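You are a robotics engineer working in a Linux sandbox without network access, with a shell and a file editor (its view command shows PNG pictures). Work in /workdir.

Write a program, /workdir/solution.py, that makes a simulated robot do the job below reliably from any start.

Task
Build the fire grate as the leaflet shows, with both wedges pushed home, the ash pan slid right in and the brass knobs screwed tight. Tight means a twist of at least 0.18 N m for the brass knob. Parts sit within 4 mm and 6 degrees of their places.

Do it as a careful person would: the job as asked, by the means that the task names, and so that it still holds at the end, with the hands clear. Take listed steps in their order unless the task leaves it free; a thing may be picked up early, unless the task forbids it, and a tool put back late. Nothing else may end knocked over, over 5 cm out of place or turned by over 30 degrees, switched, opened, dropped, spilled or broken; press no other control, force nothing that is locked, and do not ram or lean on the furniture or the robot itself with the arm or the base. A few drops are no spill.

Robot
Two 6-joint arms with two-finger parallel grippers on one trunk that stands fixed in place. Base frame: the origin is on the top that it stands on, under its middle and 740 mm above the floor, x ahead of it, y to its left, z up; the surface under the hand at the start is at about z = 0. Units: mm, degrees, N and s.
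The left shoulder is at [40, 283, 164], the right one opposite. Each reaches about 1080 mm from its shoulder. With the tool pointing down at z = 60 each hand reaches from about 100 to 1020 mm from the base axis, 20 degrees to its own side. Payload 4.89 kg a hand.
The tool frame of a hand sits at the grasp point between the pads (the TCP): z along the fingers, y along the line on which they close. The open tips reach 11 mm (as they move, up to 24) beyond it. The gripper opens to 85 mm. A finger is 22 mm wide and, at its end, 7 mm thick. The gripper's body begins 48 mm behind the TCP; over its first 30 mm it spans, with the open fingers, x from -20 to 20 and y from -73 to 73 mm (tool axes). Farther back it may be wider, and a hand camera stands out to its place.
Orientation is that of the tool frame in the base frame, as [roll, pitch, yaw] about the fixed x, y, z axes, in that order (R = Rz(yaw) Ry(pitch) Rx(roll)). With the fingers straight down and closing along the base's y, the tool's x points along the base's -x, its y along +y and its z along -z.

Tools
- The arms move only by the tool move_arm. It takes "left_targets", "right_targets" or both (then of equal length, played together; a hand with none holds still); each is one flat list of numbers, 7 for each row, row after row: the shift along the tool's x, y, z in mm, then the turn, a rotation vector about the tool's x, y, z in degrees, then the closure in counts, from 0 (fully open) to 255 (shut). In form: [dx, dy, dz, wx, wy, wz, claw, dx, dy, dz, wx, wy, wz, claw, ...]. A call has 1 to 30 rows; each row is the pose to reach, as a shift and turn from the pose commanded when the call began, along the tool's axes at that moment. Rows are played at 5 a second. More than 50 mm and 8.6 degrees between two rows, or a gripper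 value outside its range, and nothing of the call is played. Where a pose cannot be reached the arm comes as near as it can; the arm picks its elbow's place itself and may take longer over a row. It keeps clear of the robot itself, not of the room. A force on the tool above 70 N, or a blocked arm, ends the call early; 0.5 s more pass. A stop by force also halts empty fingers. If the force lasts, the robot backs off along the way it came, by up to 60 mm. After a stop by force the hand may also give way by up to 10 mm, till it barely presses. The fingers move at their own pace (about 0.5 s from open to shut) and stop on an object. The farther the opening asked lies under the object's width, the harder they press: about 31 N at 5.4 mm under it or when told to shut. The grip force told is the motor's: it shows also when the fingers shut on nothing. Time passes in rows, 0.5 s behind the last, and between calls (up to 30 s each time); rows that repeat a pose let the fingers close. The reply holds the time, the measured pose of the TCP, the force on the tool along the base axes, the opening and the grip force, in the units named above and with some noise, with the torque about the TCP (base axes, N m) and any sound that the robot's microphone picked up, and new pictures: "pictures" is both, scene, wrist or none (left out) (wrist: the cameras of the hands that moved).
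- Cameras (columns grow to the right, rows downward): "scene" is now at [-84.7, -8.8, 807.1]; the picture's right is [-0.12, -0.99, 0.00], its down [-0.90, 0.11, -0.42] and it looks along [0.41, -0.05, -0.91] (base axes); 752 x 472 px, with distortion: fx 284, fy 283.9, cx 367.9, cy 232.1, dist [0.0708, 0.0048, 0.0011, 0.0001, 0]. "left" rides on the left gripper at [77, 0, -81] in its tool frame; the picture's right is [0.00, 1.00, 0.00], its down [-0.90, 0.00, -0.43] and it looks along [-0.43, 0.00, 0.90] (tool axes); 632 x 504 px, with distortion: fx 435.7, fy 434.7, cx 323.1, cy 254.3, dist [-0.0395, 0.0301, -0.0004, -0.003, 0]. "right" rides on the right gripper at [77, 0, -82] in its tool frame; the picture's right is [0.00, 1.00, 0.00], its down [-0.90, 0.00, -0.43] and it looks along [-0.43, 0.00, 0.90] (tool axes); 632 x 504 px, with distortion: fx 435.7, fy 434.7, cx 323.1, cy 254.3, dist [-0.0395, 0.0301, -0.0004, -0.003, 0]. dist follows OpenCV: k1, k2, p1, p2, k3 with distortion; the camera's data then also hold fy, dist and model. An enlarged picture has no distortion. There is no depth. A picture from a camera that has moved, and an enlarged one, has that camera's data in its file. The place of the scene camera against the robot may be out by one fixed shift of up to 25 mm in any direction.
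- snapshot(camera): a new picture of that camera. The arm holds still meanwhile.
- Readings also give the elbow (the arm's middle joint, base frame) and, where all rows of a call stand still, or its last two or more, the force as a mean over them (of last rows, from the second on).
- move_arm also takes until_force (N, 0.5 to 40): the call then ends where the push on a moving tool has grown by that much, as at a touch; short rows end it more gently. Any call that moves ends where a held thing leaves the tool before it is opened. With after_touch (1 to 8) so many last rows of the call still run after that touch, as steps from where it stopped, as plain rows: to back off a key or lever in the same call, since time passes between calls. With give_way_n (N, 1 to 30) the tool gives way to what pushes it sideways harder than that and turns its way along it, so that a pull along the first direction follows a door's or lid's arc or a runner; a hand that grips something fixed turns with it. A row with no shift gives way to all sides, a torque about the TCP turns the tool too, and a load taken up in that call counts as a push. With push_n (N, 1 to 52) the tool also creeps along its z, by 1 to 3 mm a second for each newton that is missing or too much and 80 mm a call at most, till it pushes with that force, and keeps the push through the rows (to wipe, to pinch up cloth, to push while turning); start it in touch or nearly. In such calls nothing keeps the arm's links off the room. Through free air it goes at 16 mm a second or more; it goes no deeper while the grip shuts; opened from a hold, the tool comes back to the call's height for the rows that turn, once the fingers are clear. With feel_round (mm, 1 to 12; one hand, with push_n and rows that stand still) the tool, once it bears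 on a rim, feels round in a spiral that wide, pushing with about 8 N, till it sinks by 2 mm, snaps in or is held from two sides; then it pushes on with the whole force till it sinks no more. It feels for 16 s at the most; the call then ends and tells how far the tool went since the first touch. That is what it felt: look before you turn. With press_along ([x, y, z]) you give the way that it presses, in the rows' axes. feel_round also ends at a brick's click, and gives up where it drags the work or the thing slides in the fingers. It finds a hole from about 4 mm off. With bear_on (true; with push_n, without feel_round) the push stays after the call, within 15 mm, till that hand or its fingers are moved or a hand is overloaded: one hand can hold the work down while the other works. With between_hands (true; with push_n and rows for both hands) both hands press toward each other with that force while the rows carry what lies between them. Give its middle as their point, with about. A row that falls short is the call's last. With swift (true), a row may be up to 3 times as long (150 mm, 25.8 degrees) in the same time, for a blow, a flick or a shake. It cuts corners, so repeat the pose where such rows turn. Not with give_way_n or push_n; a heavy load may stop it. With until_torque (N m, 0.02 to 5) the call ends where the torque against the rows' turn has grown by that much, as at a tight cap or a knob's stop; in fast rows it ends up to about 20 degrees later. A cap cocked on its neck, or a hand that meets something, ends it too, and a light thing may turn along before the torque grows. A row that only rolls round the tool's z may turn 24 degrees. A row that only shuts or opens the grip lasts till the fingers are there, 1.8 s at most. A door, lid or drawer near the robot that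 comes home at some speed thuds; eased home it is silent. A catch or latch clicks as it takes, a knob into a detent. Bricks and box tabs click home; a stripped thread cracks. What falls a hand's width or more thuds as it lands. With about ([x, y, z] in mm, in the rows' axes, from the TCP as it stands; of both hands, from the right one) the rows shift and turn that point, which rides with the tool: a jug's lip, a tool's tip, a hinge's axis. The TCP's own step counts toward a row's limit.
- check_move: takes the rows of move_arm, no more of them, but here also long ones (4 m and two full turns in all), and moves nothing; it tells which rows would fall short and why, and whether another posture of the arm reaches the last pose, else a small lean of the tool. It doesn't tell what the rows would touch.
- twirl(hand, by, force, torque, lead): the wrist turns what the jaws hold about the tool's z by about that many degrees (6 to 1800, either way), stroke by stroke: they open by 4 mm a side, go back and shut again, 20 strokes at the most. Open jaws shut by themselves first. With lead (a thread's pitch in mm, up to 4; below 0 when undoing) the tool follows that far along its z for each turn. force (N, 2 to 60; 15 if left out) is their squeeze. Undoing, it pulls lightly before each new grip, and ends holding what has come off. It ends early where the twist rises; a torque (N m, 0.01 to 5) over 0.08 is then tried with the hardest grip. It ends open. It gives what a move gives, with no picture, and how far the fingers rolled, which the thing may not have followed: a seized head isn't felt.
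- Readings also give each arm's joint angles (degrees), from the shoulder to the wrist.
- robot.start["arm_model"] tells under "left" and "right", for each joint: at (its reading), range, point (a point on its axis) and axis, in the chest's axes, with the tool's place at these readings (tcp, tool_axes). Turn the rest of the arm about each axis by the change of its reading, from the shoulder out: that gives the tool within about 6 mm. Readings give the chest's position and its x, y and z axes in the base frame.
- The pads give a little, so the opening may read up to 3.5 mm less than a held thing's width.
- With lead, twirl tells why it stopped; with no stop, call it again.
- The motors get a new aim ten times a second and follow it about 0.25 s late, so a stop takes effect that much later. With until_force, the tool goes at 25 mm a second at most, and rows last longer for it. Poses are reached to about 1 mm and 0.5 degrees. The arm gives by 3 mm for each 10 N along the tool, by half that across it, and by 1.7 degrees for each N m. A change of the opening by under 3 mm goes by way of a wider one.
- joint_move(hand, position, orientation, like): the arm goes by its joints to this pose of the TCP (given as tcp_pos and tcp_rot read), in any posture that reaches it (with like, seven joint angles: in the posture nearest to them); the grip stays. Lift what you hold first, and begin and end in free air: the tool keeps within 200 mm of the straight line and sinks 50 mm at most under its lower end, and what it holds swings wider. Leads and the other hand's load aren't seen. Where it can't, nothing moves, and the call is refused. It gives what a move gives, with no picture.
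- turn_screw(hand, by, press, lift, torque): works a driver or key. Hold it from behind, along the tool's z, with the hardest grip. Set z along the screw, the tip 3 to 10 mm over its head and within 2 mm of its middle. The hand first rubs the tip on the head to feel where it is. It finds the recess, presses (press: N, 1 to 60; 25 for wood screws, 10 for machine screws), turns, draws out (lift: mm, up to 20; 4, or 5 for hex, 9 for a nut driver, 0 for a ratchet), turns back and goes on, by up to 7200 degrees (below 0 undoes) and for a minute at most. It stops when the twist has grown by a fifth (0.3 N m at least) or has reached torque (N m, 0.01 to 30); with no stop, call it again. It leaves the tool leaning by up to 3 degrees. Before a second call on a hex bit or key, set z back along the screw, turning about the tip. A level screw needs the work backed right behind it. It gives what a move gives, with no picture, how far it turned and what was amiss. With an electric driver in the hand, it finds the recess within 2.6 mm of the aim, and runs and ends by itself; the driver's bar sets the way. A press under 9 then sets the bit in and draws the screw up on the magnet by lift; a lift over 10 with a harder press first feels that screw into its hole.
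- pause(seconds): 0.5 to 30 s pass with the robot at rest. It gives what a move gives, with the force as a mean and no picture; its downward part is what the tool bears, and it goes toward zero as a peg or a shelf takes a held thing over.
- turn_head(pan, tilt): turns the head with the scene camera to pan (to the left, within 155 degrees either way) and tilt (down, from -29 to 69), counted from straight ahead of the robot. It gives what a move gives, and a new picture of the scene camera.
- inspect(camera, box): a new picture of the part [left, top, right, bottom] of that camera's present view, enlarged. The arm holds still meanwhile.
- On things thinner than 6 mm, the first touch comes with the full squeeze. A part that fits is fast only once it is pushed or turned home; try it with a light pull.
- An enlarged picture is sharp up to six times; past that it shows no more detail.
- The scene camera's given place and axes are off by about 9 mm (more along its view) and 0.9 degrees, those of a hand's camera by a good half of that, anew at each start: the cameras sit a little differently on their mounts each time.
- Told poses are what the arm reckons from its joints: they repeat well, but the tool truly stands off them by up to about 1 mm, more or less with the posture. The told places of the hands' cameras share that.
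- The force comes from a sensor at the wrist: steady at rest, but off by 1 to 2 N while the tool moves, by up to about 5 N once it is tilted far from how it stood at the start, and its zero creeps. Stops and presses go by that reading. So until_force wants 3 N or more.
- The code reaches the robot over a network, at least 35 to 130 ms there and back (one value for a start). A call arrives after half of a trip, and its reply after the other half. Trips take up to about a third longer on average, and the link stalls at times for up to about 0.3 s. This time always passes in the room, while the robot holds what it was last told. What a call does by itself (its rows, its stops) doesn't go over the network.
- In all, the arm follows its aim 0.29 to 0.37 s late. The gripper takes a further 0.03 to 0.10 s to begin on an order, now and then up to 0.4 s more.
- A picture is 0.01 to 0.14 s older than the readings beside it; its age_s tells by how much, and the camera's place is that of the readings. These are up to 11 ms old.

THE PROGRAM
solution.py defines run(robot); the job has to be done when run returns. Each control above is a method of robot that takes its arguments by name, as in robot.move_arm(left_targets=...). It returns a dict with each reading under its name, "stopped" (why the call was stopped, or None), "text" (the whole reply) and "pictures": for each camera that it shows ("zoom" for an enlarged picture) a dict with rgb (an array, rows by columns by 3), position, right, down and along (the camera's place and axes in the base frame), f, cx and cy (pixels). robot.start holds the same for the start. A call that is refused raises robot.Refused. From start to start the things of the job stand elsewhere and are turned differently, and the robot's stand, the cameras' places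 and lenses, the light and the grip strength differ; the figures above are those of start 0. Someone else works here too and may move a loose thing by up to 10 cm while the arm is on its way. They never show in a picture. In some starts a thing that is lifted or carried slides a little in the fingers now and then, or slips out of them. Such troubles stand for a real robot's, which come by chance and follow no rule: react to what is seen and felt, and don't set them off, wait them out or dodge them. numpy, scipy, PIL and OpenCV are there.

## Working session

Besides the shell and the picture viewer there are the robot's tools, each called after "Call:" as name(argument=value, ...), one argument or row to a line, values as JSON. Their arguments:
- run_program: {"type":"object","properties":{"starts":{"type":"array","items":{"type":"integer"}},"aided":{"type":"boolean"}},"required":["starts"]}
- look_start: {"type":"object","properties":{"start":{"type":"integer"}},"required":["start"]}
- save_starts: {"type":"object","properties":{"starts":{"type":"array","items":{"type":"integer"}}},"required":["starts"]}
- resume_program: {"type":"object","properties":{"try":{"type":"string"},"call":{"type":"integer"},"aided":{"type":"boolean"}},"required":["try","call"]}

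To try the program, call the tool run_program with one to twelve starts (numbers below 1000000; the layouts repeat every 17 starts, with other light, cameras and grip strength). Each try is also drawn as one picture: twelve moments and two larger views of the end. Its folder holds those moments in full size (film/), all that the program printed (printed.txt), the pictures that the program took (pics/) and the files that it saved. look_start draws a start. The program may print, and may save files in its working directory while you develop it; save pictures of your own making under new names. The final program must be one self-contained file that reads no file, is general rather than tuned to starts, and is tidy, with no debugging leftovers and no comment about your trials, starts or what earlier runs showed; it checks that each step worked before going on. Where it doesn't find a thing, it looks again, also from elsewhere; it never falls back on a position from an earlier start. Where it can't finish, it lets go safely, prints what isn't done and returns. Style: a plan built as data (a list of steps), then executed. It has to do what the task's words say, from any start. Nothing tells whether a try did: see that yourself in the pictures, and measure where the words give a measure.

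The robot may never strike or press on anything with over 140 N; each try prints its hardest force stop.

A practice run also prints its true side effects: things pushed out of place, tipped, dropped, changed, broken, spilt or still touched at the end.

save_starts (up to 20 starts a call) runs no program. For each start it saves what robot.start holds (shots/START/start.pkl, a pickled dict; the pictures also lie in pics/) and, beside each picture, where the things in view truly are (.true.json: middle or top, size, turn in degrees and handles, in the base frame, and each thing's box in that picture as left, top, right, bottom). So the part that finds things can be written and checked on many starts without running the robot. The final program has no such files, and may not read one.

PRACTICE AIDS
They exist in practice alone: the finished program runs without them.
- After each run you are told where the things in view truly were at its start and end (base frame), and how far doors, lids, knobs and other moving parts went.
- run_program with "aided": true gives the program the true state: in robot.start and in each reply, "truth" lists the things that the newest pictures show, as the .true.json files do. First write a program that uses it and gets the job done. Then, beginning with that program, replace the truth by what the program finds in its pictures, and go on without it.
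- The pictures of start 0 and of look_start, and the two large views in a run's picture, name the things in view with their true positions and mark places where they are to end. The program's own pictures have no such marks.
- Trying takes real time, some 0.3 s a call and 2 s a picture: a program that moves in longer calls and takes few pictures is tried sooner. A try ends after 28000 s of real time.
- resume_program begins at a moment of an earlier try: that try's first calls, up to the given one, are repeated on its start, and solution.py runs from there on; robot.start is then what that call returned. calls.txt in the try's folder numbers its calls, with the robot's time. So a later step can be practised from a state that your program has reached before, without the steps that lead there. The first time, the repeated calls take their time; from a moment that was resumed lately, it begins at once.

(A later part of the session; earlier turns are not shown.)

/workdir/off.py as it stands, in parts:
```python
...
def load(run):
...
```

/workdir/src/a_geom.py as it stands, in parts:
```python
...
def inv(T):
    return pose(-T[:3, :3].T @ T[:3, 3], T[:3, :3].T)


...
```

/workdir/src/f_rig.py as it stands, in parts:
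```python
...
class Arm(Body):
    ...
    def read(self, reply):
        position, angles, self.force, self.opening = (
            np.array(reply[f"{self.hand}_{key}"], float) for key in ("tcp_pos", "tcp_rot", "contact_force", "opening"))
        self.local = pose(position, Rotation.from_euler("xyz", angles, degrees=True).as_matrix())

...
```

View /workdir/v/a.png

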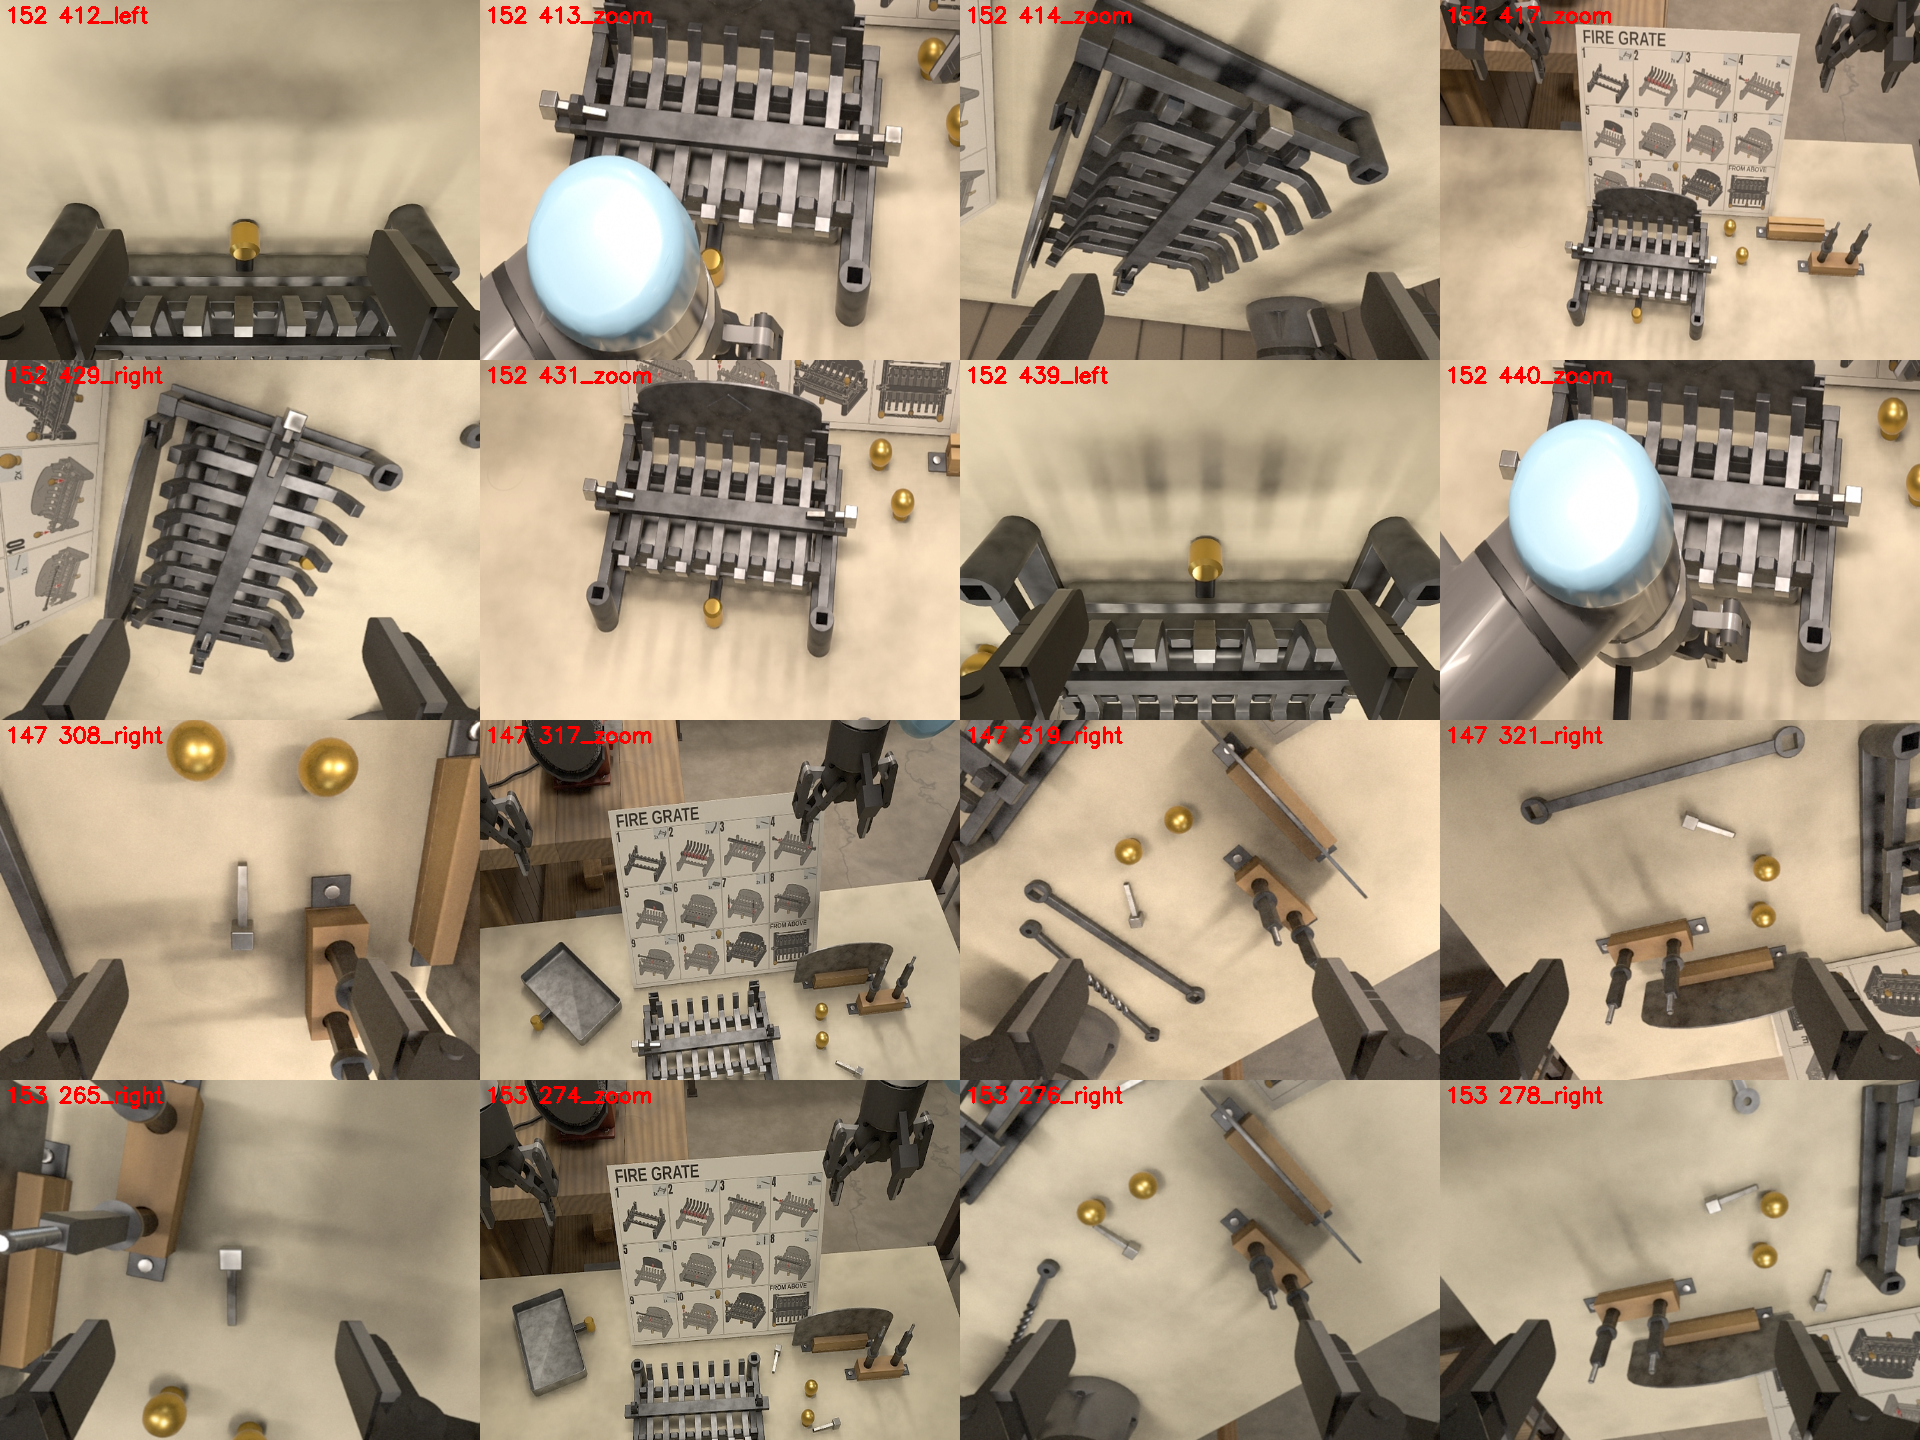

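```bash
cd /workdir && cat > t99.py <<'E'
import json,cv2,numpy as np
r='runs/039_start152/pics/'
def ld(n):
    j=json.load(open(r+n+'.json')); return cv2.imread(r+n+'.png'),j
def KR(j):
    f=j.get('f',j.get('fx')); return np.array([[f,0,j['cx']],[0,j.get('fy',f),j['cy']],[0,0,1]])@np.array([j['right'],j['down'],j['along']])
a,ja=ld('431_zoom'); print(ja)
out=[]
for n in ('413_zoom','431_zoom','651_zoom'):
    b,jb=ld(n); w=cv2.warpPerspective(b,KR(ja)@np.linalg.inv(KR(jb)),a.shape[1::-1])
    h,W=a.shape[:2]; cx,cy=int(W*233/480),int(h*250/360); c=w[cy-45:cy+45,cx-45:cx+45]; out.append(cv2.resize(c,None,fx=5,fy=5,interpolation=cv2.INTER_CUBIC))
    m=(c[...,2].astype(float)/(c[...,0]+1.)>2.0); ys,xs=np.nonzero(m); print(n,ys.max(),ys.min(),xs.mean())
cv2.imwrite('v/a.png',np.hstack(out))
E
python3 t99.py
```

```text
{'position': [-83.0, 4.4, 808.0], 'right': [0.0565, -0.9984, 0.0], 'down': [-0.9033, -0.0511, -0.426], 'along': [0.4253, 0.0241, -0.9047], 'f': 1239.8, 'cx': 425.5, 'cy': 380.6, 'age_s': 0.044}
413_zoom 68 6 48.33287101248266
431_zoom 69 1 44.863239573229876
651_zoom 69 7 44.64170616113744
```

View /workdir/v/a.png

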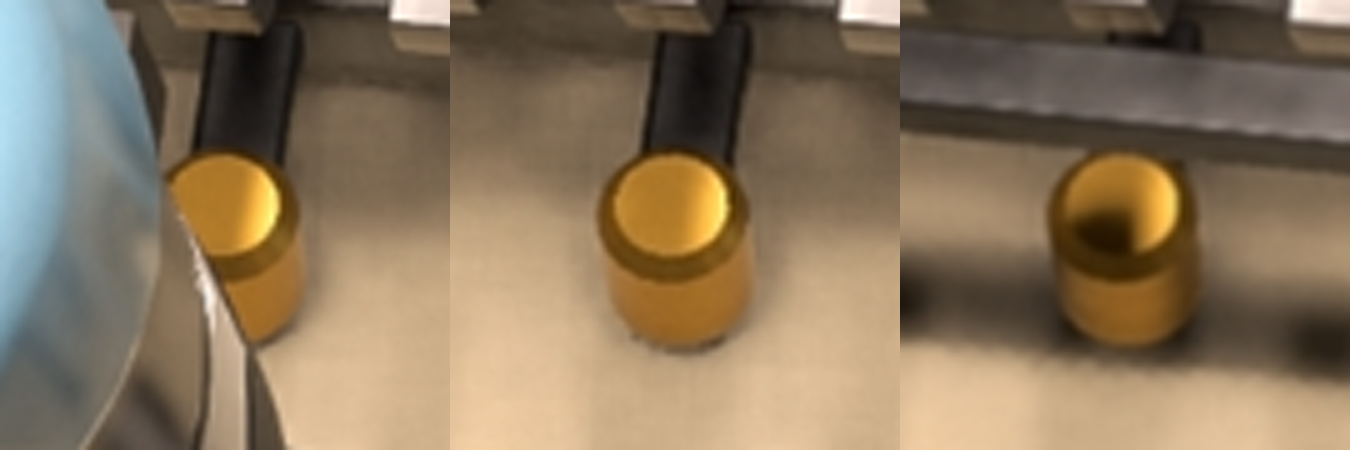

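```bash
cd /workdir && ls runs/039_start152/film; python3 -c "
import cv2; print(cv2.imread('runs/039_start152/film.png').shape)"
```

```text
00_0s.png
01_44s.png
02_89s.png
03_155s.png
04_221s.png
05_313s.png
06_437s.png
07_600s.png
08_836s.png
09_1008s.png
10_1236s.png
11_1444s.png
(1000, 1280, 3)
```

View /workdir/runs/039_start152/film.png

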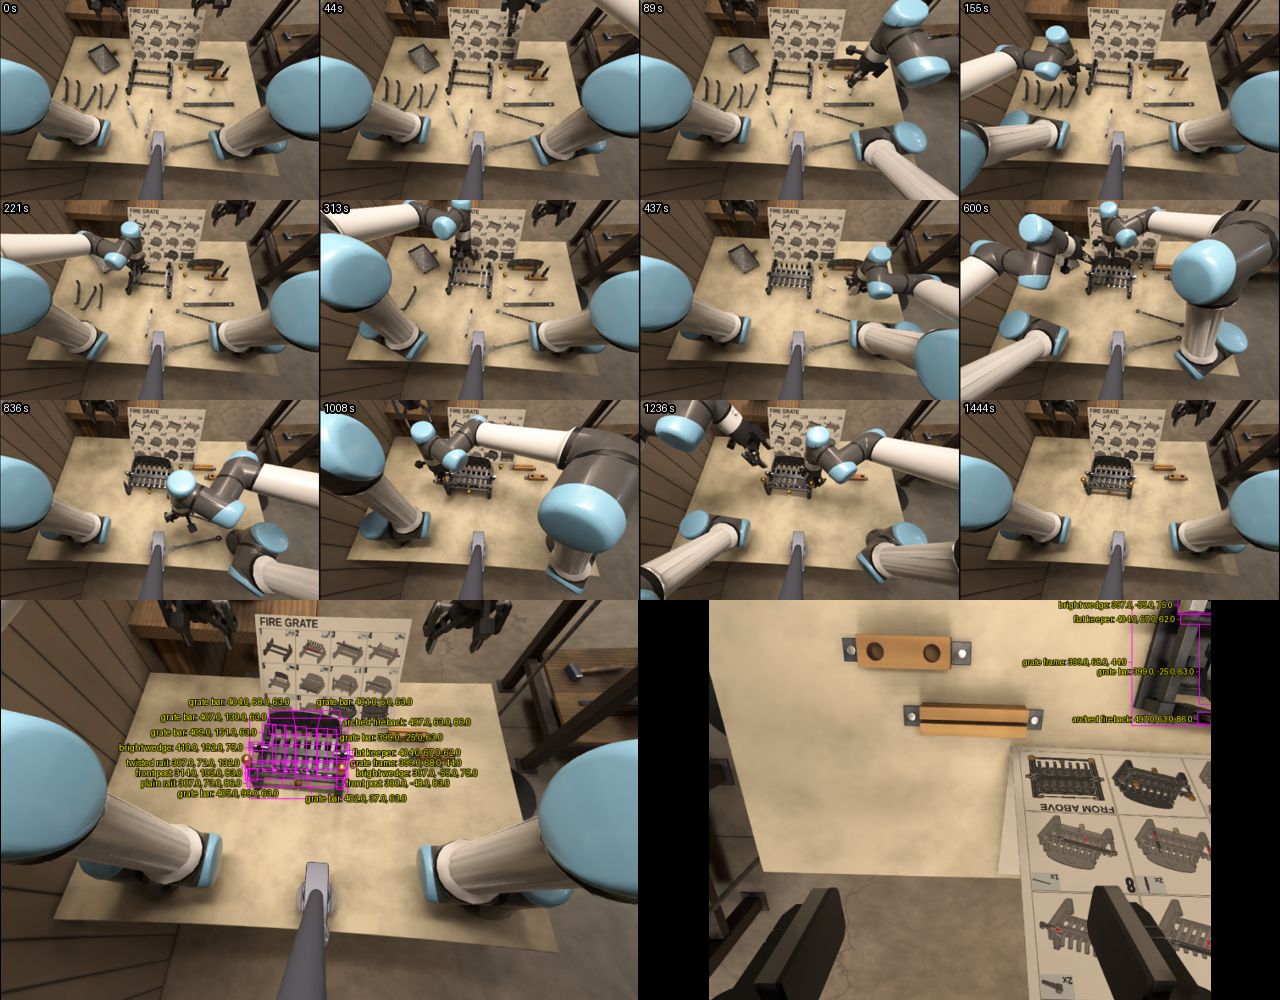

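```bash
cd /workdir && cat > t100.py <<'E'
import glob,re,collections
C=collections.Counter(); n=0
for f in sorted(glob.glob('runs/*/printed.txt')):
    L=open(f).read().splitlines(); ev=[]
    for i,l in enumerate(L):
        if l.startswith('Trouble') and 'left the tool' in l:
            prev=[x for x in L[:i] if x.startswith('   move ')]
            nxt=[x for x in L[i:] if 'from its place' in x]
            k=re.match(r'   move ([a-z ]+) \[',prev[-1]).group(1) if prev else (nxt[0].split(':')[0] if nxt else '?')
            ev.append(re.sub(r' \d','',k))
    end=[l for l in L if l.startswith(('Not done','The grate'))]
    n+=bool(end)
    if ev: print(f.split('/')[1],ev,end[-1][:30] if end else '')
    C.update(ev)
print(n,C)
E
python3 t100.py
```

```text
015_start0 ['bar', 'fireback'] Not done: fireback, ash pan in
015_start14 ['bar', 'fireback'] Not done: fireback, ash pan in
017_start6 ['bar'] The grate is built.
019_start11 ['fireback', 'fireback', 'fireback'] Not done ['right post', 'plain
019_start15 ['bar', 'bar', 'fireback'] Not done []
019_start18 ['bar', 'bar', 'keeper', 'knob'] Not done []
019_start19 ['wedge', 'wedge'] Not done ['right post', 'plain
019_start21 ['twisted rail', 'twisted rail', 'twisted rail', 'twisted rail'] Not done ['twisted rail', 'lef
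019_start27 ['bar'] Not done ['left post', 'right 
020_start35 ['plain rail'] The grate is built.
020_start36 ['bar'] The grate is built.
020_start41 ['bar'] The grate is built.
021_start52 ['bar'] 
021_start61 ['bar', 'bar', 'wedge'] 
021_start63 ['bar'] 
022_start70 ['bar', 'bar', 'pan'] The grate is built.
022_start71 ['bar', 'keeper', 'twisted rail'] The grate is built.
022_start72 ['pan'] The grate is built.
022_start75 ['keeper', 'wedge'] The grate is built.
022_start76 ['bar', 'bar'] The grate is built.
024_start77 ['?'] Not done: ash pan in, ash pan 
024_start83 ['right wedge in'] The grate is built.
024_start85 ['keeper'] Not done: ash pan in, ash pan 
028_start85 ['pan'] The grate is built.
028_start89 ['wedge'] The grate is built.
028_start96 ['twisted rail'] The grate is built.
029_start100 ['bar', 'bar'] The grate is built.
029_start103 ['bar'] The grate is built.
029_start91 ['knob'] The grate is built.
029_start92 ['bar', 'keeper'] The grate is built.
029_start99 ['knob'] The grate is built.
030_start121 ['bar'] The grate is built.
030_start123 ['bar'] The grate is built.
030_start125 ['bar'] The grate is built.
030_start126 ['bar', 'bar'] The grate is built.
030_start128 ['bar', 'ash pan in'] The grate is built.
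030_start130 ['bar', 'left post', 'plain rail'] The grate is built.
036_start138 ['bar'] Not done: ash pan in, ash pan 
036_start141 ['keeper', 'plain rail'] The grate is built.
036_start142 ['bar', 'plain rail', 'plain rail'] The grate is built.
039_start144 ['keeper'] The grate is built.
039_start145 ['bar', 'ash pan in', 'plain rail'] The grate is built.
109 Counter({'bar': 33, 'keeper': 7, 'fireback': 6, 'twisted rail': 6, 'plain rail': 6, 'wedge': 5, 'knob': 3, 'pan': 3, 'ash pan in': 2, '?': 1, 'right wedge in': 1, 'left post': 1})
```

```bash
cd /workdir && ls runs | tr '\n' ' '; echo; grep -n "fireback" src/c_parts.py; sed -n 1,71p src/y_dev.py; for r in 015_start0 015_start14 019_start11 019_start15; do echo == $r; grep -n -A6 "move fireback" runs/$r/printed.txt | cut -c1-170 | head -24; done
```

```text
002_start12 003_start12 004_start12 005_start12 006_start0 006_start4 006_start6 006_start7 007_start6 008_start6 009_start1 010_start1 010_start10 010_start12 010_start14 010_start2 010_start3 010_start5 010_start7 011_start12 012_start12 013_start12 014_start12 015_start0 015_start14 015_start3 015_start4 016_start4 017_start0 017_start13 017_start6 017_start8 018_start13 019_start11 019_start15 019_start16 019_start18 019_start19 019_start21 019_start22 019_start25 019_start27 019_start29 019_start7 019_start9 020_start34 020_start35 020_start36 020_start37 020_start38 020_start40 020_start41 020_start43 020_start45 020_start47 020_start48 020_start50 021_start51 021_start52 021_start55 021_start56 021_start57 021_start59 021_start61 021_start63 021_start64 021_start66 022_start68 022_start69 022_start70 022_start71 022_start72 022_start73 022_start74 022_start75 022_start76 022_start93 023_start69 024_start77 024_start78 024_start79 024_start80 024_start81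 024_start82 024_start83 024_start84 024_start85 024_start86 024_start87 024_start88 026_start85 027_start77 028_start102 028_start82 028_start85 028_start89 028_start90 028_start91 028_start92 028_start94 028_start95 028_start96 028_start97 028_start98 029_start100 029_start101 029_start103 029_start104 029_start105 029_start106 029_start110 029_start91 029_start92 029_start97 029_start98 029_start99 030_start119 030_start120 030_start121 030_start122 030_start123 030_start124 030_start125 030_start126 030_start127 030_start128 030_start129 030_start130 031_start130 033_start130 034_start130 035_start130 036_start131 036_start132 036_start133 036_start134 036_start135 036_start136 036_start137 036_start138 036_start139 036_start140 036_start141 036_start142 039_start143 039_start144 039_start145 039_start146 039_start147 039_start148 039_start149 039_start150 039_start151 039_start152 039_start153 039_start154 
37:def fireback_solids():
66:    ("fireback", fireback_solids(), 3.0),
76:    ("fireback holder", holder_solids(60, 31), 3.0),


# ---- development harness ----
import pickle, time, os, traceback
np.set_printoptions(suppress=True, precision=1, linewidth=200)
class Counting:
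    def __init__(s, robot, n): s.r, s.n, s.start, s.Refused, s.last = robot, n, robot.start, robot.Refused, {}
    def __getattr__(s, name):
        def f(**kw):
            s.n += 1
            r = getattr(s.r, name)(**kw)
            if 'left_tcp_pos' in r: s.last = r
            s.truth = r.get('truth') or []
            with open('log.pkl', 'ab') as fh: pickle.dump((s.n, name, kw, {k: ({c: {a: b for a, b in p.items() if a != 'rgb'} for c, p in v.items()} if k == 'pictures' else v) for k, v in r.items()}), fh)
            if name not in ('snapshot', 'inspect'):
                extra = [l[:230] for l in r['text'].split('\n') if not l.startswith(('left_', 'right_', 'time', 'chest', 'head', 'left joints', 'right joints', 'stops so', 'hardest press'))]
                if extra: print('      [%d]' % s.n, *[e.replace('the force on the tool changed by as much as was asked; the commanded pose now lies on the row\'s line, as far along as the tool got', 'touch') for e in extra])
            return r
        return f
def _note(self, tag, views, bodies, *info):
    print('    ', tag, self.robot.n, *info); ims = []
    for v in views:
        im = np.zeros((504, 752, 3), np.uint8); im[:v.size[1], :v.size[0]] = (255 * (v.rgb[..., ::-1] / 255.) ** .7)
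        for s in sights_of([v], bodies, self.bodies):
            uv, _, _, ok = s.project()
            for q, o in zip(uv[ok], s.outline[ok]): cv2.circle(im, tuple(int(round(a * 16)) for a in q), 13, ((0, 0, 255) if s.body is bodies[0] else (255, 128, 0)) if o else (0, 255, 0), -1, cv2.LINE_AA, 4)
        ims.append(im[:, :v.size[0]])
    cv2.imwrite('o%04d_%s.jpg' % (self.robot.n, tag), np.hstack(ims))
def _say(self, arm, tag, *info): print('    ', tag, self.robot.n, *info, 'F', arm.force, 'M', (np.array(self.robot.last[arm.hand + '_wrist_torque']) * 100).round(), 'w', arm.opening)
def _tell(self, m): print('   move', m.part.kind, m.part.T[:3, 3].round(), m.arm.hand, 'at', m.grasp.hold[:3, 3], 'z', m.grasp.take[:3, 2], 'open', m.opening, 'cost %.1f' % m.cost)
def _blame(self, e): print('   @', self.robot.n, '/'.join(f.name for f in traceback.extract_tb(e.__traceback__)[1:]), '' if isinstance(e, Trouble) else 'BUG ' + traceback.format_exc()[-400:])
def dump_views(views): return [(cv2.imencode('.png', v.rgb)[1], v.focal, v.centre, np.packbits(v.clear), v.T, [(g.T, g.shape.solids[0][:, 1].min() * 2) for g in v.grippers]) for v in views]
def _dump(self, tag, views): pickle.dump(dict(lost=[(b.kind, b.T) for b in self.lost], bodies=[(b.kind, b.T) for b in self.bodies], table=self.table.T, views=dump_views(views)), open('%s%04d.pkl' % (tag, self.robot.n), 'wb')) if self.lost else None
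def _checkpoint(job, step, calm):
    B = job.bodies; i = [s.name for s in PLAN].index(step.name)
    if any(a.held for a in job.arms): B = B + job.arms
    name = 'ck%02d.pkl' % i if calm else 'ck%02d_%d.pkl' % (i, job.robot.n)
    pickle.dump(dict(n=job.robot.n, step=i, calm=calm, bodies=[(b.kind, b.local, b.on and B.index(b.on)) for b in job.bodies], table=job.table.T, wall=job.wall, head=job.head.T,
                     lost=[(b.kind, b.T) for b in job.lost], done={k: B.index(b) for k, b in job.done.items() if b in B}, current=job.current.T, taken_from=job.taken_from, haunts=[(b.kind, b.T) for b in job.haunts if not b.on],
                     arms=[(a.mount.T, a.aim, a.jaws) for a in job.arms], last={k: v for k, v in job.robot.last.items() if k not in ('pictures', 'truth')}), open(name, 'wb'))
    print('CK', name[2:-4], step.name, 'call', job.robot.n, 't', job.robot.last.get('time'), 'cpu', round(time.process_time()))
    return i >= LAST
Rig.note, Rig.say, Rig.tell, Rig.blame, Rig.dump, Rig.checkpoint = _note, _say, _tell, _blame, _dump, _checkpoint
def load_state(job, c):
    B = job.bodies = [Body(k, T) for k, T, _ in c['bodies']]
    for b, (_, _, on) in zip(B, c['bodies']):
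        b.on = None if on is None else (B + job.arms)[on]
        if b.on in job.arms: b.on.held = b
        if b.kind in ('frame', 'leaflet'): setattr(job, b.kind, b)
    job.table.local, job.wall, job.head.local = c['table'], c['wall'], c['head']
    for a, (m, aim, jaws) in zip(job.arms, c['arms']): a.read(c['last']); a.mount.local, a.aim, a.jaws = m, a.T if aim is None else aim, jaws
    job.haunts = [Body(s.kind, s.goal, job.frame) for s in PLAN if not s.finishing] + [Body(*x) for x in c.get('haunts', [])]
    job.lost = [Body(*x) for x in c.get('lost', [])]; job.current = Body('knob', c.get('current', job.frame.T)); job.taken_from = c.get('taken_from')
    job.done = {k: B[i] for k, i in c['done'].items()} if 'done' in c else {s.name: job.occupant(s) for s in PLAN}
real_run = run
def run(robot):
    try:
        if not RESUME:
            pickle.dump(dict(robot.start), open('start.pkl', 'wb'))
            if 'experiment' not in globals(): return real_run(Counting(robot, 0))
            job = Job(Counting(robot, 0), PLAN); job.survey()
        else:
            import glob; f = min(glob.glob(RESUME), key=lambda f: abs(pickle.load(open(f, 'rb')).get('time', 0) - robot.start['time']))
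            c = pickle.load(open(f, 'rb')); c['last'] = c['last'] or dict(robot.start)
            robot = Counting(robot, c['n']); robot.start = pickle.load(open(os.path.dirname(f) + '/start.pkl', 'rb')); pickle.dump(robot.start, open('start.pkl', 'wb')); robot.last = c['last']
            job = Job(robot, PLAN); load_state(job, c)
            if not c.get('calm', True): job.attempt(job.review, job.current.middle)
        if 'experiment' in globals(): experiment(job)
        job.carry_out(); print('undone', [s.name for s in job.undone()][:3])
    except Exception: print(traceback.format_exc())
    finally: print((' ' * 100 + '\n') * 40)
== 015_start0
306:   move fireback [ 516. -311.    8.] right at [ 0.   0.  88.6] z [ 0.  0. -1.] open 27 cost 1.1
307-      [427] hardest press of base, trunk or arm so far: 67 N
308-      [428] hardest press of base, trunk or arm so far: 67 N
309-     look 429 0.97 [-0.7 -0.6  0.   0.   0.  -0.1]
310-      [430] hardest press of base, trunk or arm so far: 67 N
311-      [431] hardest press of base, trunk or arm so far: 67 N
312-     down 431 [ 0.2 -0.2 -0.1 -0.2 -0.   0.1] F [ 2.1  1.  -0.4] M [-15.  31.   2.] w 27.2
== 015_start14
153:   move fireback [ 515. -261.    8.] right at [ 0.   0.  88.6] z [ 0.  0. -1.] open 27 cost 0.8
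154-     look 398 0.94 [-1.   0.2  0.   0.   0.  -0.6]
155-     down 400 [ 0.7  0.5 -0.8 -0.3 -0.1  0.3] F [ 0.5 -1.3  1. ] M [18.  8. -1.] w 27.4
156-      [402] stopped in row 7 (right hand): the held thing left the tool; the commanded pose is now the measured one
157-Trouble: the right arm ended 0 mm short (stopped in row 7 (right hand): the held thing left the tool; the commanded pose is now the measured one)
158-   @ 402 perform/set_in/lower/fetch/pick_up/take/follow 
159-CK 12_402 fireback call 402 t 746.6 cpu 47
== 019_start11
167:   move fireback [ 517. -361.    8.] right at [ 0.   0.  78.6] z [ 0.  0. -1.] open 27 cost 0.8
168-     look 464 0.94 [-0.2 -0.9  0.   0.   0.  -0. ]
169-     down 466 [-0.2  0.5 -0.5  0.1  0.1 -0.1] F [-0.3  0.   1. ] M [-1. -5. -3.] w 27.3
170-     lifted 468 F [ 0.   0.  -4.4] M [ 0. -1. -2.] w 5.7
171-      [470] heard: thud
172-Trouble: DEV drop at [ 517.9 -348.7  179.1]
173-   @ 471 perform/set_in/lower/fetch/travel/dropping 
--
178:   move fireback [ 548. -345.   31.] right at [-96.5   9.5  38.4] z [-0.3 -1.   0. ] open 85 cost 1.8
179-     look 490 0.95 [-0.4 -0.  -0.1  0.  -0.4 -0. ]
180-     down 492 [ 0.2  0.3  0.4 -0.3  0.1 -0.3] F [-0.2 -0.3  0.3] M [ 1. -6.  0.] w 85.3
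181-     lifted 494 F [-0.5 -1.2 -3. ] M [-5. -9. -6.] w 74.5
182:   move fireback [ 550. -353.   90.] left at [ 0.   0.  78.6] z [ 0.  0. -1.] open 27 cost 1.1
183-      [495] stopped in row 4 (right hand): the held thing left the tool; the commanded pose is now the measured one
184-Trouble: the right arm ended 68 mm short (stopped in row 4 (right hand): the held thing left the tool; the commanded pose is now the measured one)
185-   @ 495 perform/set_in/lower/fetch/pick_up/hand_over/travel/dropping/follow 
186-CK 12_495 fireback call 495 t 1040.0 cpu 103
187-   found fireback 1.66 [ 545.1 -360.    28.8] [ 0.2 -1.   0.2]
188:   move fireback [ 578. -329.   20.] right at [101.5  -9.5  38.4] z [-0.3  1.  -0. ] open 85 cost 1.3
189-     look 514 0.95 [ 0.5  0.1  0.2  0.  -0.1  0. ]
190-     down 516 [ 0.4 -0.5  0.  -0.3 -0.   0.2] F [ 0.4 -0.3  0.7] M [ 7.  6. -5.] w 85.3
191-      [517] stopped in row 2 (right hand): the held thing left the tool; the commanded pose is now the measured one
192-Trouble: the fingers closed to 0.0 mm on the fireback
193-   @ 517 perform/set_in/lower/fetch/pick_up/hand_over/take/grip 
== 019_start15
194:   move fireback [ 516. -260.    8.] right at [ 0.   0.  78.6] z [ 0.  0. -1.] open 27 cost 0.8
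195-     look 480 0.94 [-0.6 -0.9  0.   0.   0.  -0.1]
196-     down 482 [-0.2 -0.4  0.7 -0.1 -0.2  0.3] F [ 0.4 -0.2  0.2] M [5. 4. 2.] w 26.9
197-     lifted 484 F [ 0.6 -0.4 -5.2] M [ 6.  6. -1.] w 5.6
198-      [486] heard: thud
199-Trouble: DEV drop at [ 519.1 -248.6  179.9]
200-   @ 487 perform/set_in/lower/fetch/travel/dropping 
--
205:   move fireback [ 536. -234.   35.] right at [101.5   9.5  38.4] z [-0.3 -1.   0. ] open 85 cost 1.2
206-     look 507 0.94 [ 0.4 -0.  -0.1 -0.  -0.   0. ]
207-     down 509 [ 0.6  0.3  1.  -0.1 -0.   0.1] F [ 0.3 -0.9 -0.4] M [12.  4.  0.] w 85.0
208-      [511] stopped in row 9 (right hand): the held thing left the tool; the commanded pose is now the measured one
209-Trouble: the fireback did not come up (stopped in row 9 (right hand): the held thing left the tool; the commanded pose is now the measured one)
210-   @ 511 perform/set_in/lower/fetch/pick_up/hand_over/take 
211-CK 12_511 fireback call 511 t 1001.7 cpu 83
```

```bash
cd /workdir && sed -n 20,143p src/a_geom.py; sed -n 36,60p src/c_parts.py; sed -n 82,137p src/c_parts.py; cat src/x10.py src/x11.py; grep -l dropping src/x*.py; cat stress2.py
```

```text
def pose(p=(0, 0, 0), R=None):
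    T = np.eye(4)
    T[:3, 3] = p
    if R is not None:
        T[:3, :3] = R
    return T


def shift(x=0.0, y=0.0, z=0.0):
    return pose((x, y, z))


def turn(axis, degrees):
    return pose(R=cv2.Rodrigues(np.asarray(axis, float) * math.radians(degrees))[0])


def flat(x, y, yaw, z=0.0):
    return shift(x, y, z) @ turn(Z, yaw)


def inv(T):
    return pose(-T[:3, :3].T @ T[:3, 3], T[:3, :3].T)


def carry(T, points):
    return np.asarray(points, float) @ T[:3, :3].T + T[:3, 3]


def twist(v):
    """The pose for a shift (mm) and a rotation vector (degrees)."""
    return pose(v[:3], cv2.Rodrigues(np.radians(np.asarray(v[3:6], float)))[0])


def untwist(T):
    return np.r_[T[:3, 3], Rotation.from_matrix(T[:3, :3]).as_rotvec(degrees=True)]


def gap(A, B):
    """Distance and angle between two poses."""
    v = untwist(inv(A) @ B)
    return np.linalg.norm(v[:3]), np.linalg.norm(v[3:])


def unit(v):
    return np.asarray(v, float) / np.linalg.norm(v)


def wrap(a):
    return (a + 180.0) % 360.0 - 180.0


def heading(v):
    return math.degrees(math.atan2(v[1], v[0]))


DOWN = pose(R=np.diag([-1.0, 1.0, -1.0]))
MIRROR = np.diag([1.0, -1.0, 1.0, 1.0])
JOINT_LOW = np.array([-170.0, -95.0, 2.0, -66.0, -170.0, -175.0])
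JOINT_HIGH = np.array([170.0, 112.0, 159.0, 273.0, 170.0, 175.0])
UPPER_ARM, FOREARM, WRIST_SIDE, WRIST_AHEAD, WRIST_TO_TCP = 425.0, 392.0, 134.0, 100.0, 242.0
# Base, shoulder, upper arm, elbow, forearm and the three wrist links: how many balls, and their radius.
LINKS = ((5, 68), (4, 63), (11, 58), (4, 63), (12, 48), (5, 46), (4, 46), (4, 44))
BALL_LINKS = np.repeat(np.arange(len(LINKS)), [count for count, _ in LINKS])
FIXED_BALLS = LINKS[0][0] + 1
BALL_RADII = np.array([LINKS[link][1] for link in BALL_LINKS], float)
BALL_WEIGHTS = np.vstack([np.linspace(*np.eye(9)[i:i + 2], count) for i, (count, _) in enumerate(LINKS)])


class Kinematics:
    """Elbow-up kinematics of one arm; the left arm is the right one mirrored."""

    def __init__(self, hand, root):
        self.root = np.asarray(root, float)
        self.mirror = MIRROR if hand == "left" else np.eye(4)

    def polar(self, T):
        """A tool pose as swing, reach, height, pitch, fifth and sixth joint; None if too near."""
        L = self.mirror @ pose(-self.root) @ T @ self.mirror
        wrist = L[:3, 3] - WRIST_TO_TCP * L[:3, 2]
        square = wrist[0] ** 2 + wrist[1] ** 2 - WRIST_SIDE ** 2
        if square < 1.0:
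            return None
        reach = math.sqrt(square)
        swing = wrap(heading(wrist) - heading((reach, WRIST_SIDE)))
        L = turn(Z, -swing) @ L
        z = L[:3, 2]
        pitch = heading((-z[2], -z[0]))
        fifth = 90.0 - math.degrees(math.asin(np.clip(z[1], -1, 1)))
        rest = turn(X, fifth - 90.0) @ turn(Y, -pitch) @ L
        return np.array([swing, reach, wrist[2], pitch, fifth, -heading(-rest[:3, 0])])

    def from_polar(self, c):
        swing, reach, height, pitch, fifth, sixth = c
        L = (turn(Z, swing) @ shift(reach, WRIST_SIDE, height) @ turn(Y, pitch) @ turn(X, 90.0 - fifth)
             @ turn(Z, -sixth) @ DOWN @ shift(z=WRIST_TO_TCP))
        return pose(self.root) @ self.mirror @ L @ self.mirror

    def joints(self, T):
        """The joint angles for a tool pose, or None if it is out of reach."""
        c = self.polar(T)
        if c is None:
            return None
        swing, reach, height, pitch, fifth, sixth = c
        a = reach - WRIST_AHEAD * math.cos(math.radians(pitch))
        b = height + WRIST_AHEAD * math.sin(math.radians(pitch))
        cosine = (a * a + b * b - UPPER_ARM ** 2 - FOREARM ** 2) / (2 * UPPER_ARM * FOREARM)
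        if abs(cosine) > 1:
            return None
        elbow = math.acos(cosine)
        shoulder = heading((b, a)) - heading((UPPER_ARM + FOREARM * cosine, FOREARM * math.sin(elbow)))
        elbow = math.degrees(elbow)
        q = np.array([swing, shoulder, elbow, shoulder + elbow - pitch, fifth, sixth])
        return q if np.all(q > JOINT_LOW) and np.all(q < JOINT_HIGH) else None

    def balls(self, q, T):
        """The links as a chain of balls (x, y, z, radius), in the order of LINKS."""
        shoulder, forearm = math.radians(q[1]), math.radians(q[1] + q[2])
        elbow = UPPER_ARM * np.array([math.sin(shoulder), 0, math.cos(shoulder)])
        wrist = elbow + FOREARM * np.array([math.sin(forearm), 0, math.cos(forearm)])
        knots = carry(pose(self.root) @ self.mirror @ turn(Z, q[0]),
                      [-150 * Z, 10 * Z, 160 * Y, elbow + 160 * Y, elbow + 20 * Y, wrist - 13 * Y, wrist + 146 * Y])
        knots = np.r_[knots, carry(T, [-(WRIST_TO_TCP + 12) * Z, -150 * Z])]
        return np.c_[BALL_WEIGHTS @ knots, BALL_RADII]

def fireback_solids():
    half = [(103, 0), (105, 4), (105, 60.6), (101, 68.6), (93, 74.8), (75, 82.2), (55, 87.1), (35, 90), (12, 91.6)]
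    return [plate(half + [(-x, z) for x, z in half], 1.4)]


def pan_solids():
    outer, inner = ([(97.6 * i + r * math.cos(a), 51.6 * j + r * math.sin(a))
                     for k, (i, j) in enumerate(((1, 1), (-1, 1), (-1, -1), (1, -1)))
                     for a in np.radians(90 * k + np.arange(0, 91, 30))] for r in (8, 6.5))
    section = (outer, 12), (outer, 23.8), (inner, 23.8), (inner, 0.3)
    walls = [np.array([(*ring[k], z) for k in (i - 1, i) for ring, z in section]) for i in range(len(outer))]
    return walls + [np.array([(*p, z) for p in inner for z in (0.3, 2)]), box(-6.7, 6.7, -96, -59, 10, 18.5),
                    lathe((1, 10.8), (24.6, 10.8), (26.6, 8.3)) - 96 * Y]


def twisted_rail_solids():
    end = [*moved(eye(10.9, 3.7, 12, 0, 12), SIDE), box(60, 113, -4.1, 4.1, 1.9, 10.1)]
    return both_sides(end) + [carry(shift(z=6) @ turn(Y, 90), lathe((-60, 5.2), (60, 5.2), sides=12))]


def holder_solids(half_length, height):
    return [box(-half_length, half_length, -16, 16, 0, height), box(-half_length - 22, half_length + 22, -12, 12, 0, 3)]


)}
OPEN = 85


def finger_reach(opening):
    """How far the finger tips stand out beyond the TCP."""
    return math.sqrt(57.15 ** 2 - (opening / 2 - 5) ** 2) - 32.5


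@lru_cache(maxsize=None)
def gripper_shape(opening):
    h, tip = opening / 2, finger_reach(opening)
    knuckle = max(h + 34, 67)
    sections = [(7.5, h, h + 13.5, tip - 33), (14.5, h, h + 32, tip - 43), (18, h / 2, h + 37, tip - 52),
                (21, 0, knuckle, -64), (21, 0, knuckle, -78), (21, 0, 38, -100)]
    link = np.array([(i * x, y, z) for x, y0, y1, z in sections for i in (-1, 1) for y in (y0, y1)])
    finger = [box(-11, 11, h, h + 6.5, tip - 37.5, tip), box(-7.5, 7.5, h, h + 13.5, tip - 37.5, tip - 6), link]
    body = [stack((-48, 21, 40), (-78, 30, 40), (-104, 38, 30)), lathe((-104, 39), (-142, 39), sides=8),
            box(-56, -30, -22, 22, -126, -84), box(64, 102, -17, 17, -122, -80), box(30, 80, -17, 17, -142, -110)]
    return Shape(both_sides(finger, 1) + body, 12.0)


class Body:
    """Something with a pose, which may ride on another body."""

    def __init__(self, kind, local, on=None):
        self.kind, self.local, self.on = kind, local, on
        self.shape = SHAPES.get(kind)

    @property
    def T(self):
        return self.local if self.on is None else self.on.T @ self.local

    def put(self, T, on=None):
        self.local, self.on = T if on is None else inv(on.T) @ T, on

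    @property
    def middle(self):
        return carry(self.T, self.shape.middle)

    @property
    def lowest(self):
        return carry(self.T, self.shape.corners)[:, 2].min()


def gripper(T, opening):
    body = Body("gripper", T)
    body.shape = gripper_shape(round(np.clip(opening, 0, OPEN)))
    return body


def separation(a, b, limit):
    L = inv(a.T) @ b.T
    if np.linalg.norm(carry(L, b.shape.middle) - a.shape.middle) > a.shape.radius + b.shape.radius + limit:
        return limit
    return b.shape.nearest(carry(inv(L), a.shape.cloud), a.shape.nearest(carry(L, b.shape.cloud), limit))
MOST_ATTEMPTS = 5
_base = experiment
def experiment(job):
    rng = np.random.default_rng(int(abs(job.frame.T[0, 3]) * 1000))
    names = [rng.choice(['left wedge in', 'right wedge in', 'keeper']), rng.choice(['fireback', 'fireback', 'ash pan in']), rng.choice(['left post', 'right post', 'left post', 'twisted rail']), rng.choice(['left knob in', 'plain rail', '', ''])]
    DROPS.update({str(n): round(rng.uniform(0.1, 0.6), 2) for n in names}); print('DROPS', DROPS)
    _base(job)
    for _ in range(2):
        job.carry_out()
        if not job.undone() or job.undone()[0].kind not in ('wedge', 'fireback', 'pan'): break
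        s = job.undone()[0]; print('Not done: SKIP', s.name); job.plan = [p for p in job.plan if p.goal is not s.goal]
        job.lost = []; job.attempt(job.review, job.frame.middle)
    print('Not done', [s.name for s in job.undone()][:2]); job.plan = []
MOST_ATTEMPTS = 5
_base = experiment
def experiment(job):
    rng = np.random.default_rng(int(abs(job.frame.T[0, 3]) * 1000))
    names = rng.choice(['left wedge in', 'right wedge in', 'keeper', 'ash pan in', 'left post', 'right post', 'twisted rail', 'left knob in', 'right knob in', 'plain rail', 'bar 4'], 2, replace=False)
    DROPS.update({str(n): round(rng.uniform(0.05, 0.7), 2) for n in names})
    push = rng.choice(['keeper', 'left wedge in', 'left wedge home', 'fireback', 'left post', 'plain rail', 'left knob home', '', '', '', ''])
    pan = int(rng.integers(3)); print('DROPS', DROPS, 'PUSH', push, 'PAN', pan)
    _base(job); perform = Job.perform; todo = dict(push=push, pan=pan)
    def staged(self, step):
        if step.name == todo['push']:
            todo['push'] = None; arm = self.arms[1]
            spots = carry(self.frame.T, [(SIDE, FRONT, 0), (-SIDE, FRONT, 0), (SIDE, SLOT, 0), (-SIDE, SLOT, 0)])
            for p, lean in product(spots[np.argsort(spots[:, 1])[:2]], (0, 20, 35)):
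                T = pose(p) @ shift(0, -38, 37) @ turn(X, lean) @ flat(0, 0, 90, finger_reach(0)) @ DOWN
                if self.room_for(arm, [Posture(arm, T, 0), Posture(arm, T @ shift(z=-80), 0)]) > 2:
                    self.set_jaws(arm, 0); self.travel(arm, T @ shift(z=-80), [arm.posture(T)]); self.follow(arm, [T], pace=0.4)
                    self.touch(arm, shift(y=60) @ T, 38, step=5); self.follow(arm, [T, T @ shift(z=-80)], pace=0.4); self.set_jaws(arm, OPEN); self.park(arm)
                    print('DEV pushed frame @', self.robot.n); break
        if step.name == 'ash pan in' and todo['pan'] < 2:
            keep = PINCHES['pan'], MAKESHIFTS['pan']; k = todo['pan']; todo['pan'] = 9; pan = self.loose('pan')[0]
            ways = self.free_spots(pan); PINCHES['pan'], MAKESHIFTS['pan'] = [], keep[1][k:k + 1]; P = list(PITCHES)
            if k == 0: PITCHES[:] = [p for p in P if abs(p) == 15 and (keep[1][0].at @ turn(Y, p))[1, 2] > 0]
            move = self.choose([pan], ways, False); PINCHES['pan'], MAKESHIFTS['pan'] = keep; PITCHES[:] = P
            print('DEV pan makeshift @', k, bool(move))
            if move: self.take(move); self.put_down(move.arm, [move.way.poses[-1]]); self.search_around(pan.middle); print('DEV pan put @', self.robot.n)
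        return perform(self, step)
    Job.perform = staged
src/x9.py
"""python3 stress2.py seed n : dry runs after someone has moved the next part"""
from stress import *
def case2(seed):
    r=np.random.default_rng(seed); run=RUNS[seed%len(RUNS)]; i=r.choice([0,3,6,7,7,8,10,13,13,17,17,18,18,19,21])
    job=upto(run,i); parts=job.loose(PLAN[i].kind); p=parts[r.integers(len(parts))]
    for o in parts:
        if o is not p and PLAN[i].kind=='bar': o.kind='keeper'; o.shape=SHAPES['bar']
        elif o is not p: o.kind='keeper'
    c,T=p.middle,p.T
    for k in range(300):
        a=r.uniform(0,6.283); d=r.uniform(60,100) if k<200 else r.uniform(0,100)
        p.put(flat(c[0]+d*math.cos(a),c[1]+d*math.sin(a),r.uniform(-25,25))@shift(-c[0],-c[1])@T); C=carry(p.T,p.shape.cloud)
        if all(separation(p,b,3)>2.5 for b in job.bodies if b is not p) and np.all(np.abs(carry(inv(job.table.T),C)[:,:2])<(400,600)) and cdist(C[:,:2],[(60,420),(60,-420)]).min()>76: break
    return job,i,'%s %d %s %s'%(p.kind,seed,run[9:],p.middle[:2].round())
if __name__=='__main__':
    A=[a for a in sys.argv[1:] if a!='-v']
    for seed in (range(int(A[0]),int(A[0])+int(A[1])) if A[0]!='s' else map(int,A[1:])):
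        job,i,name=case2(seed); go(name,spy(job) if VERB else job,i,i+1)
```

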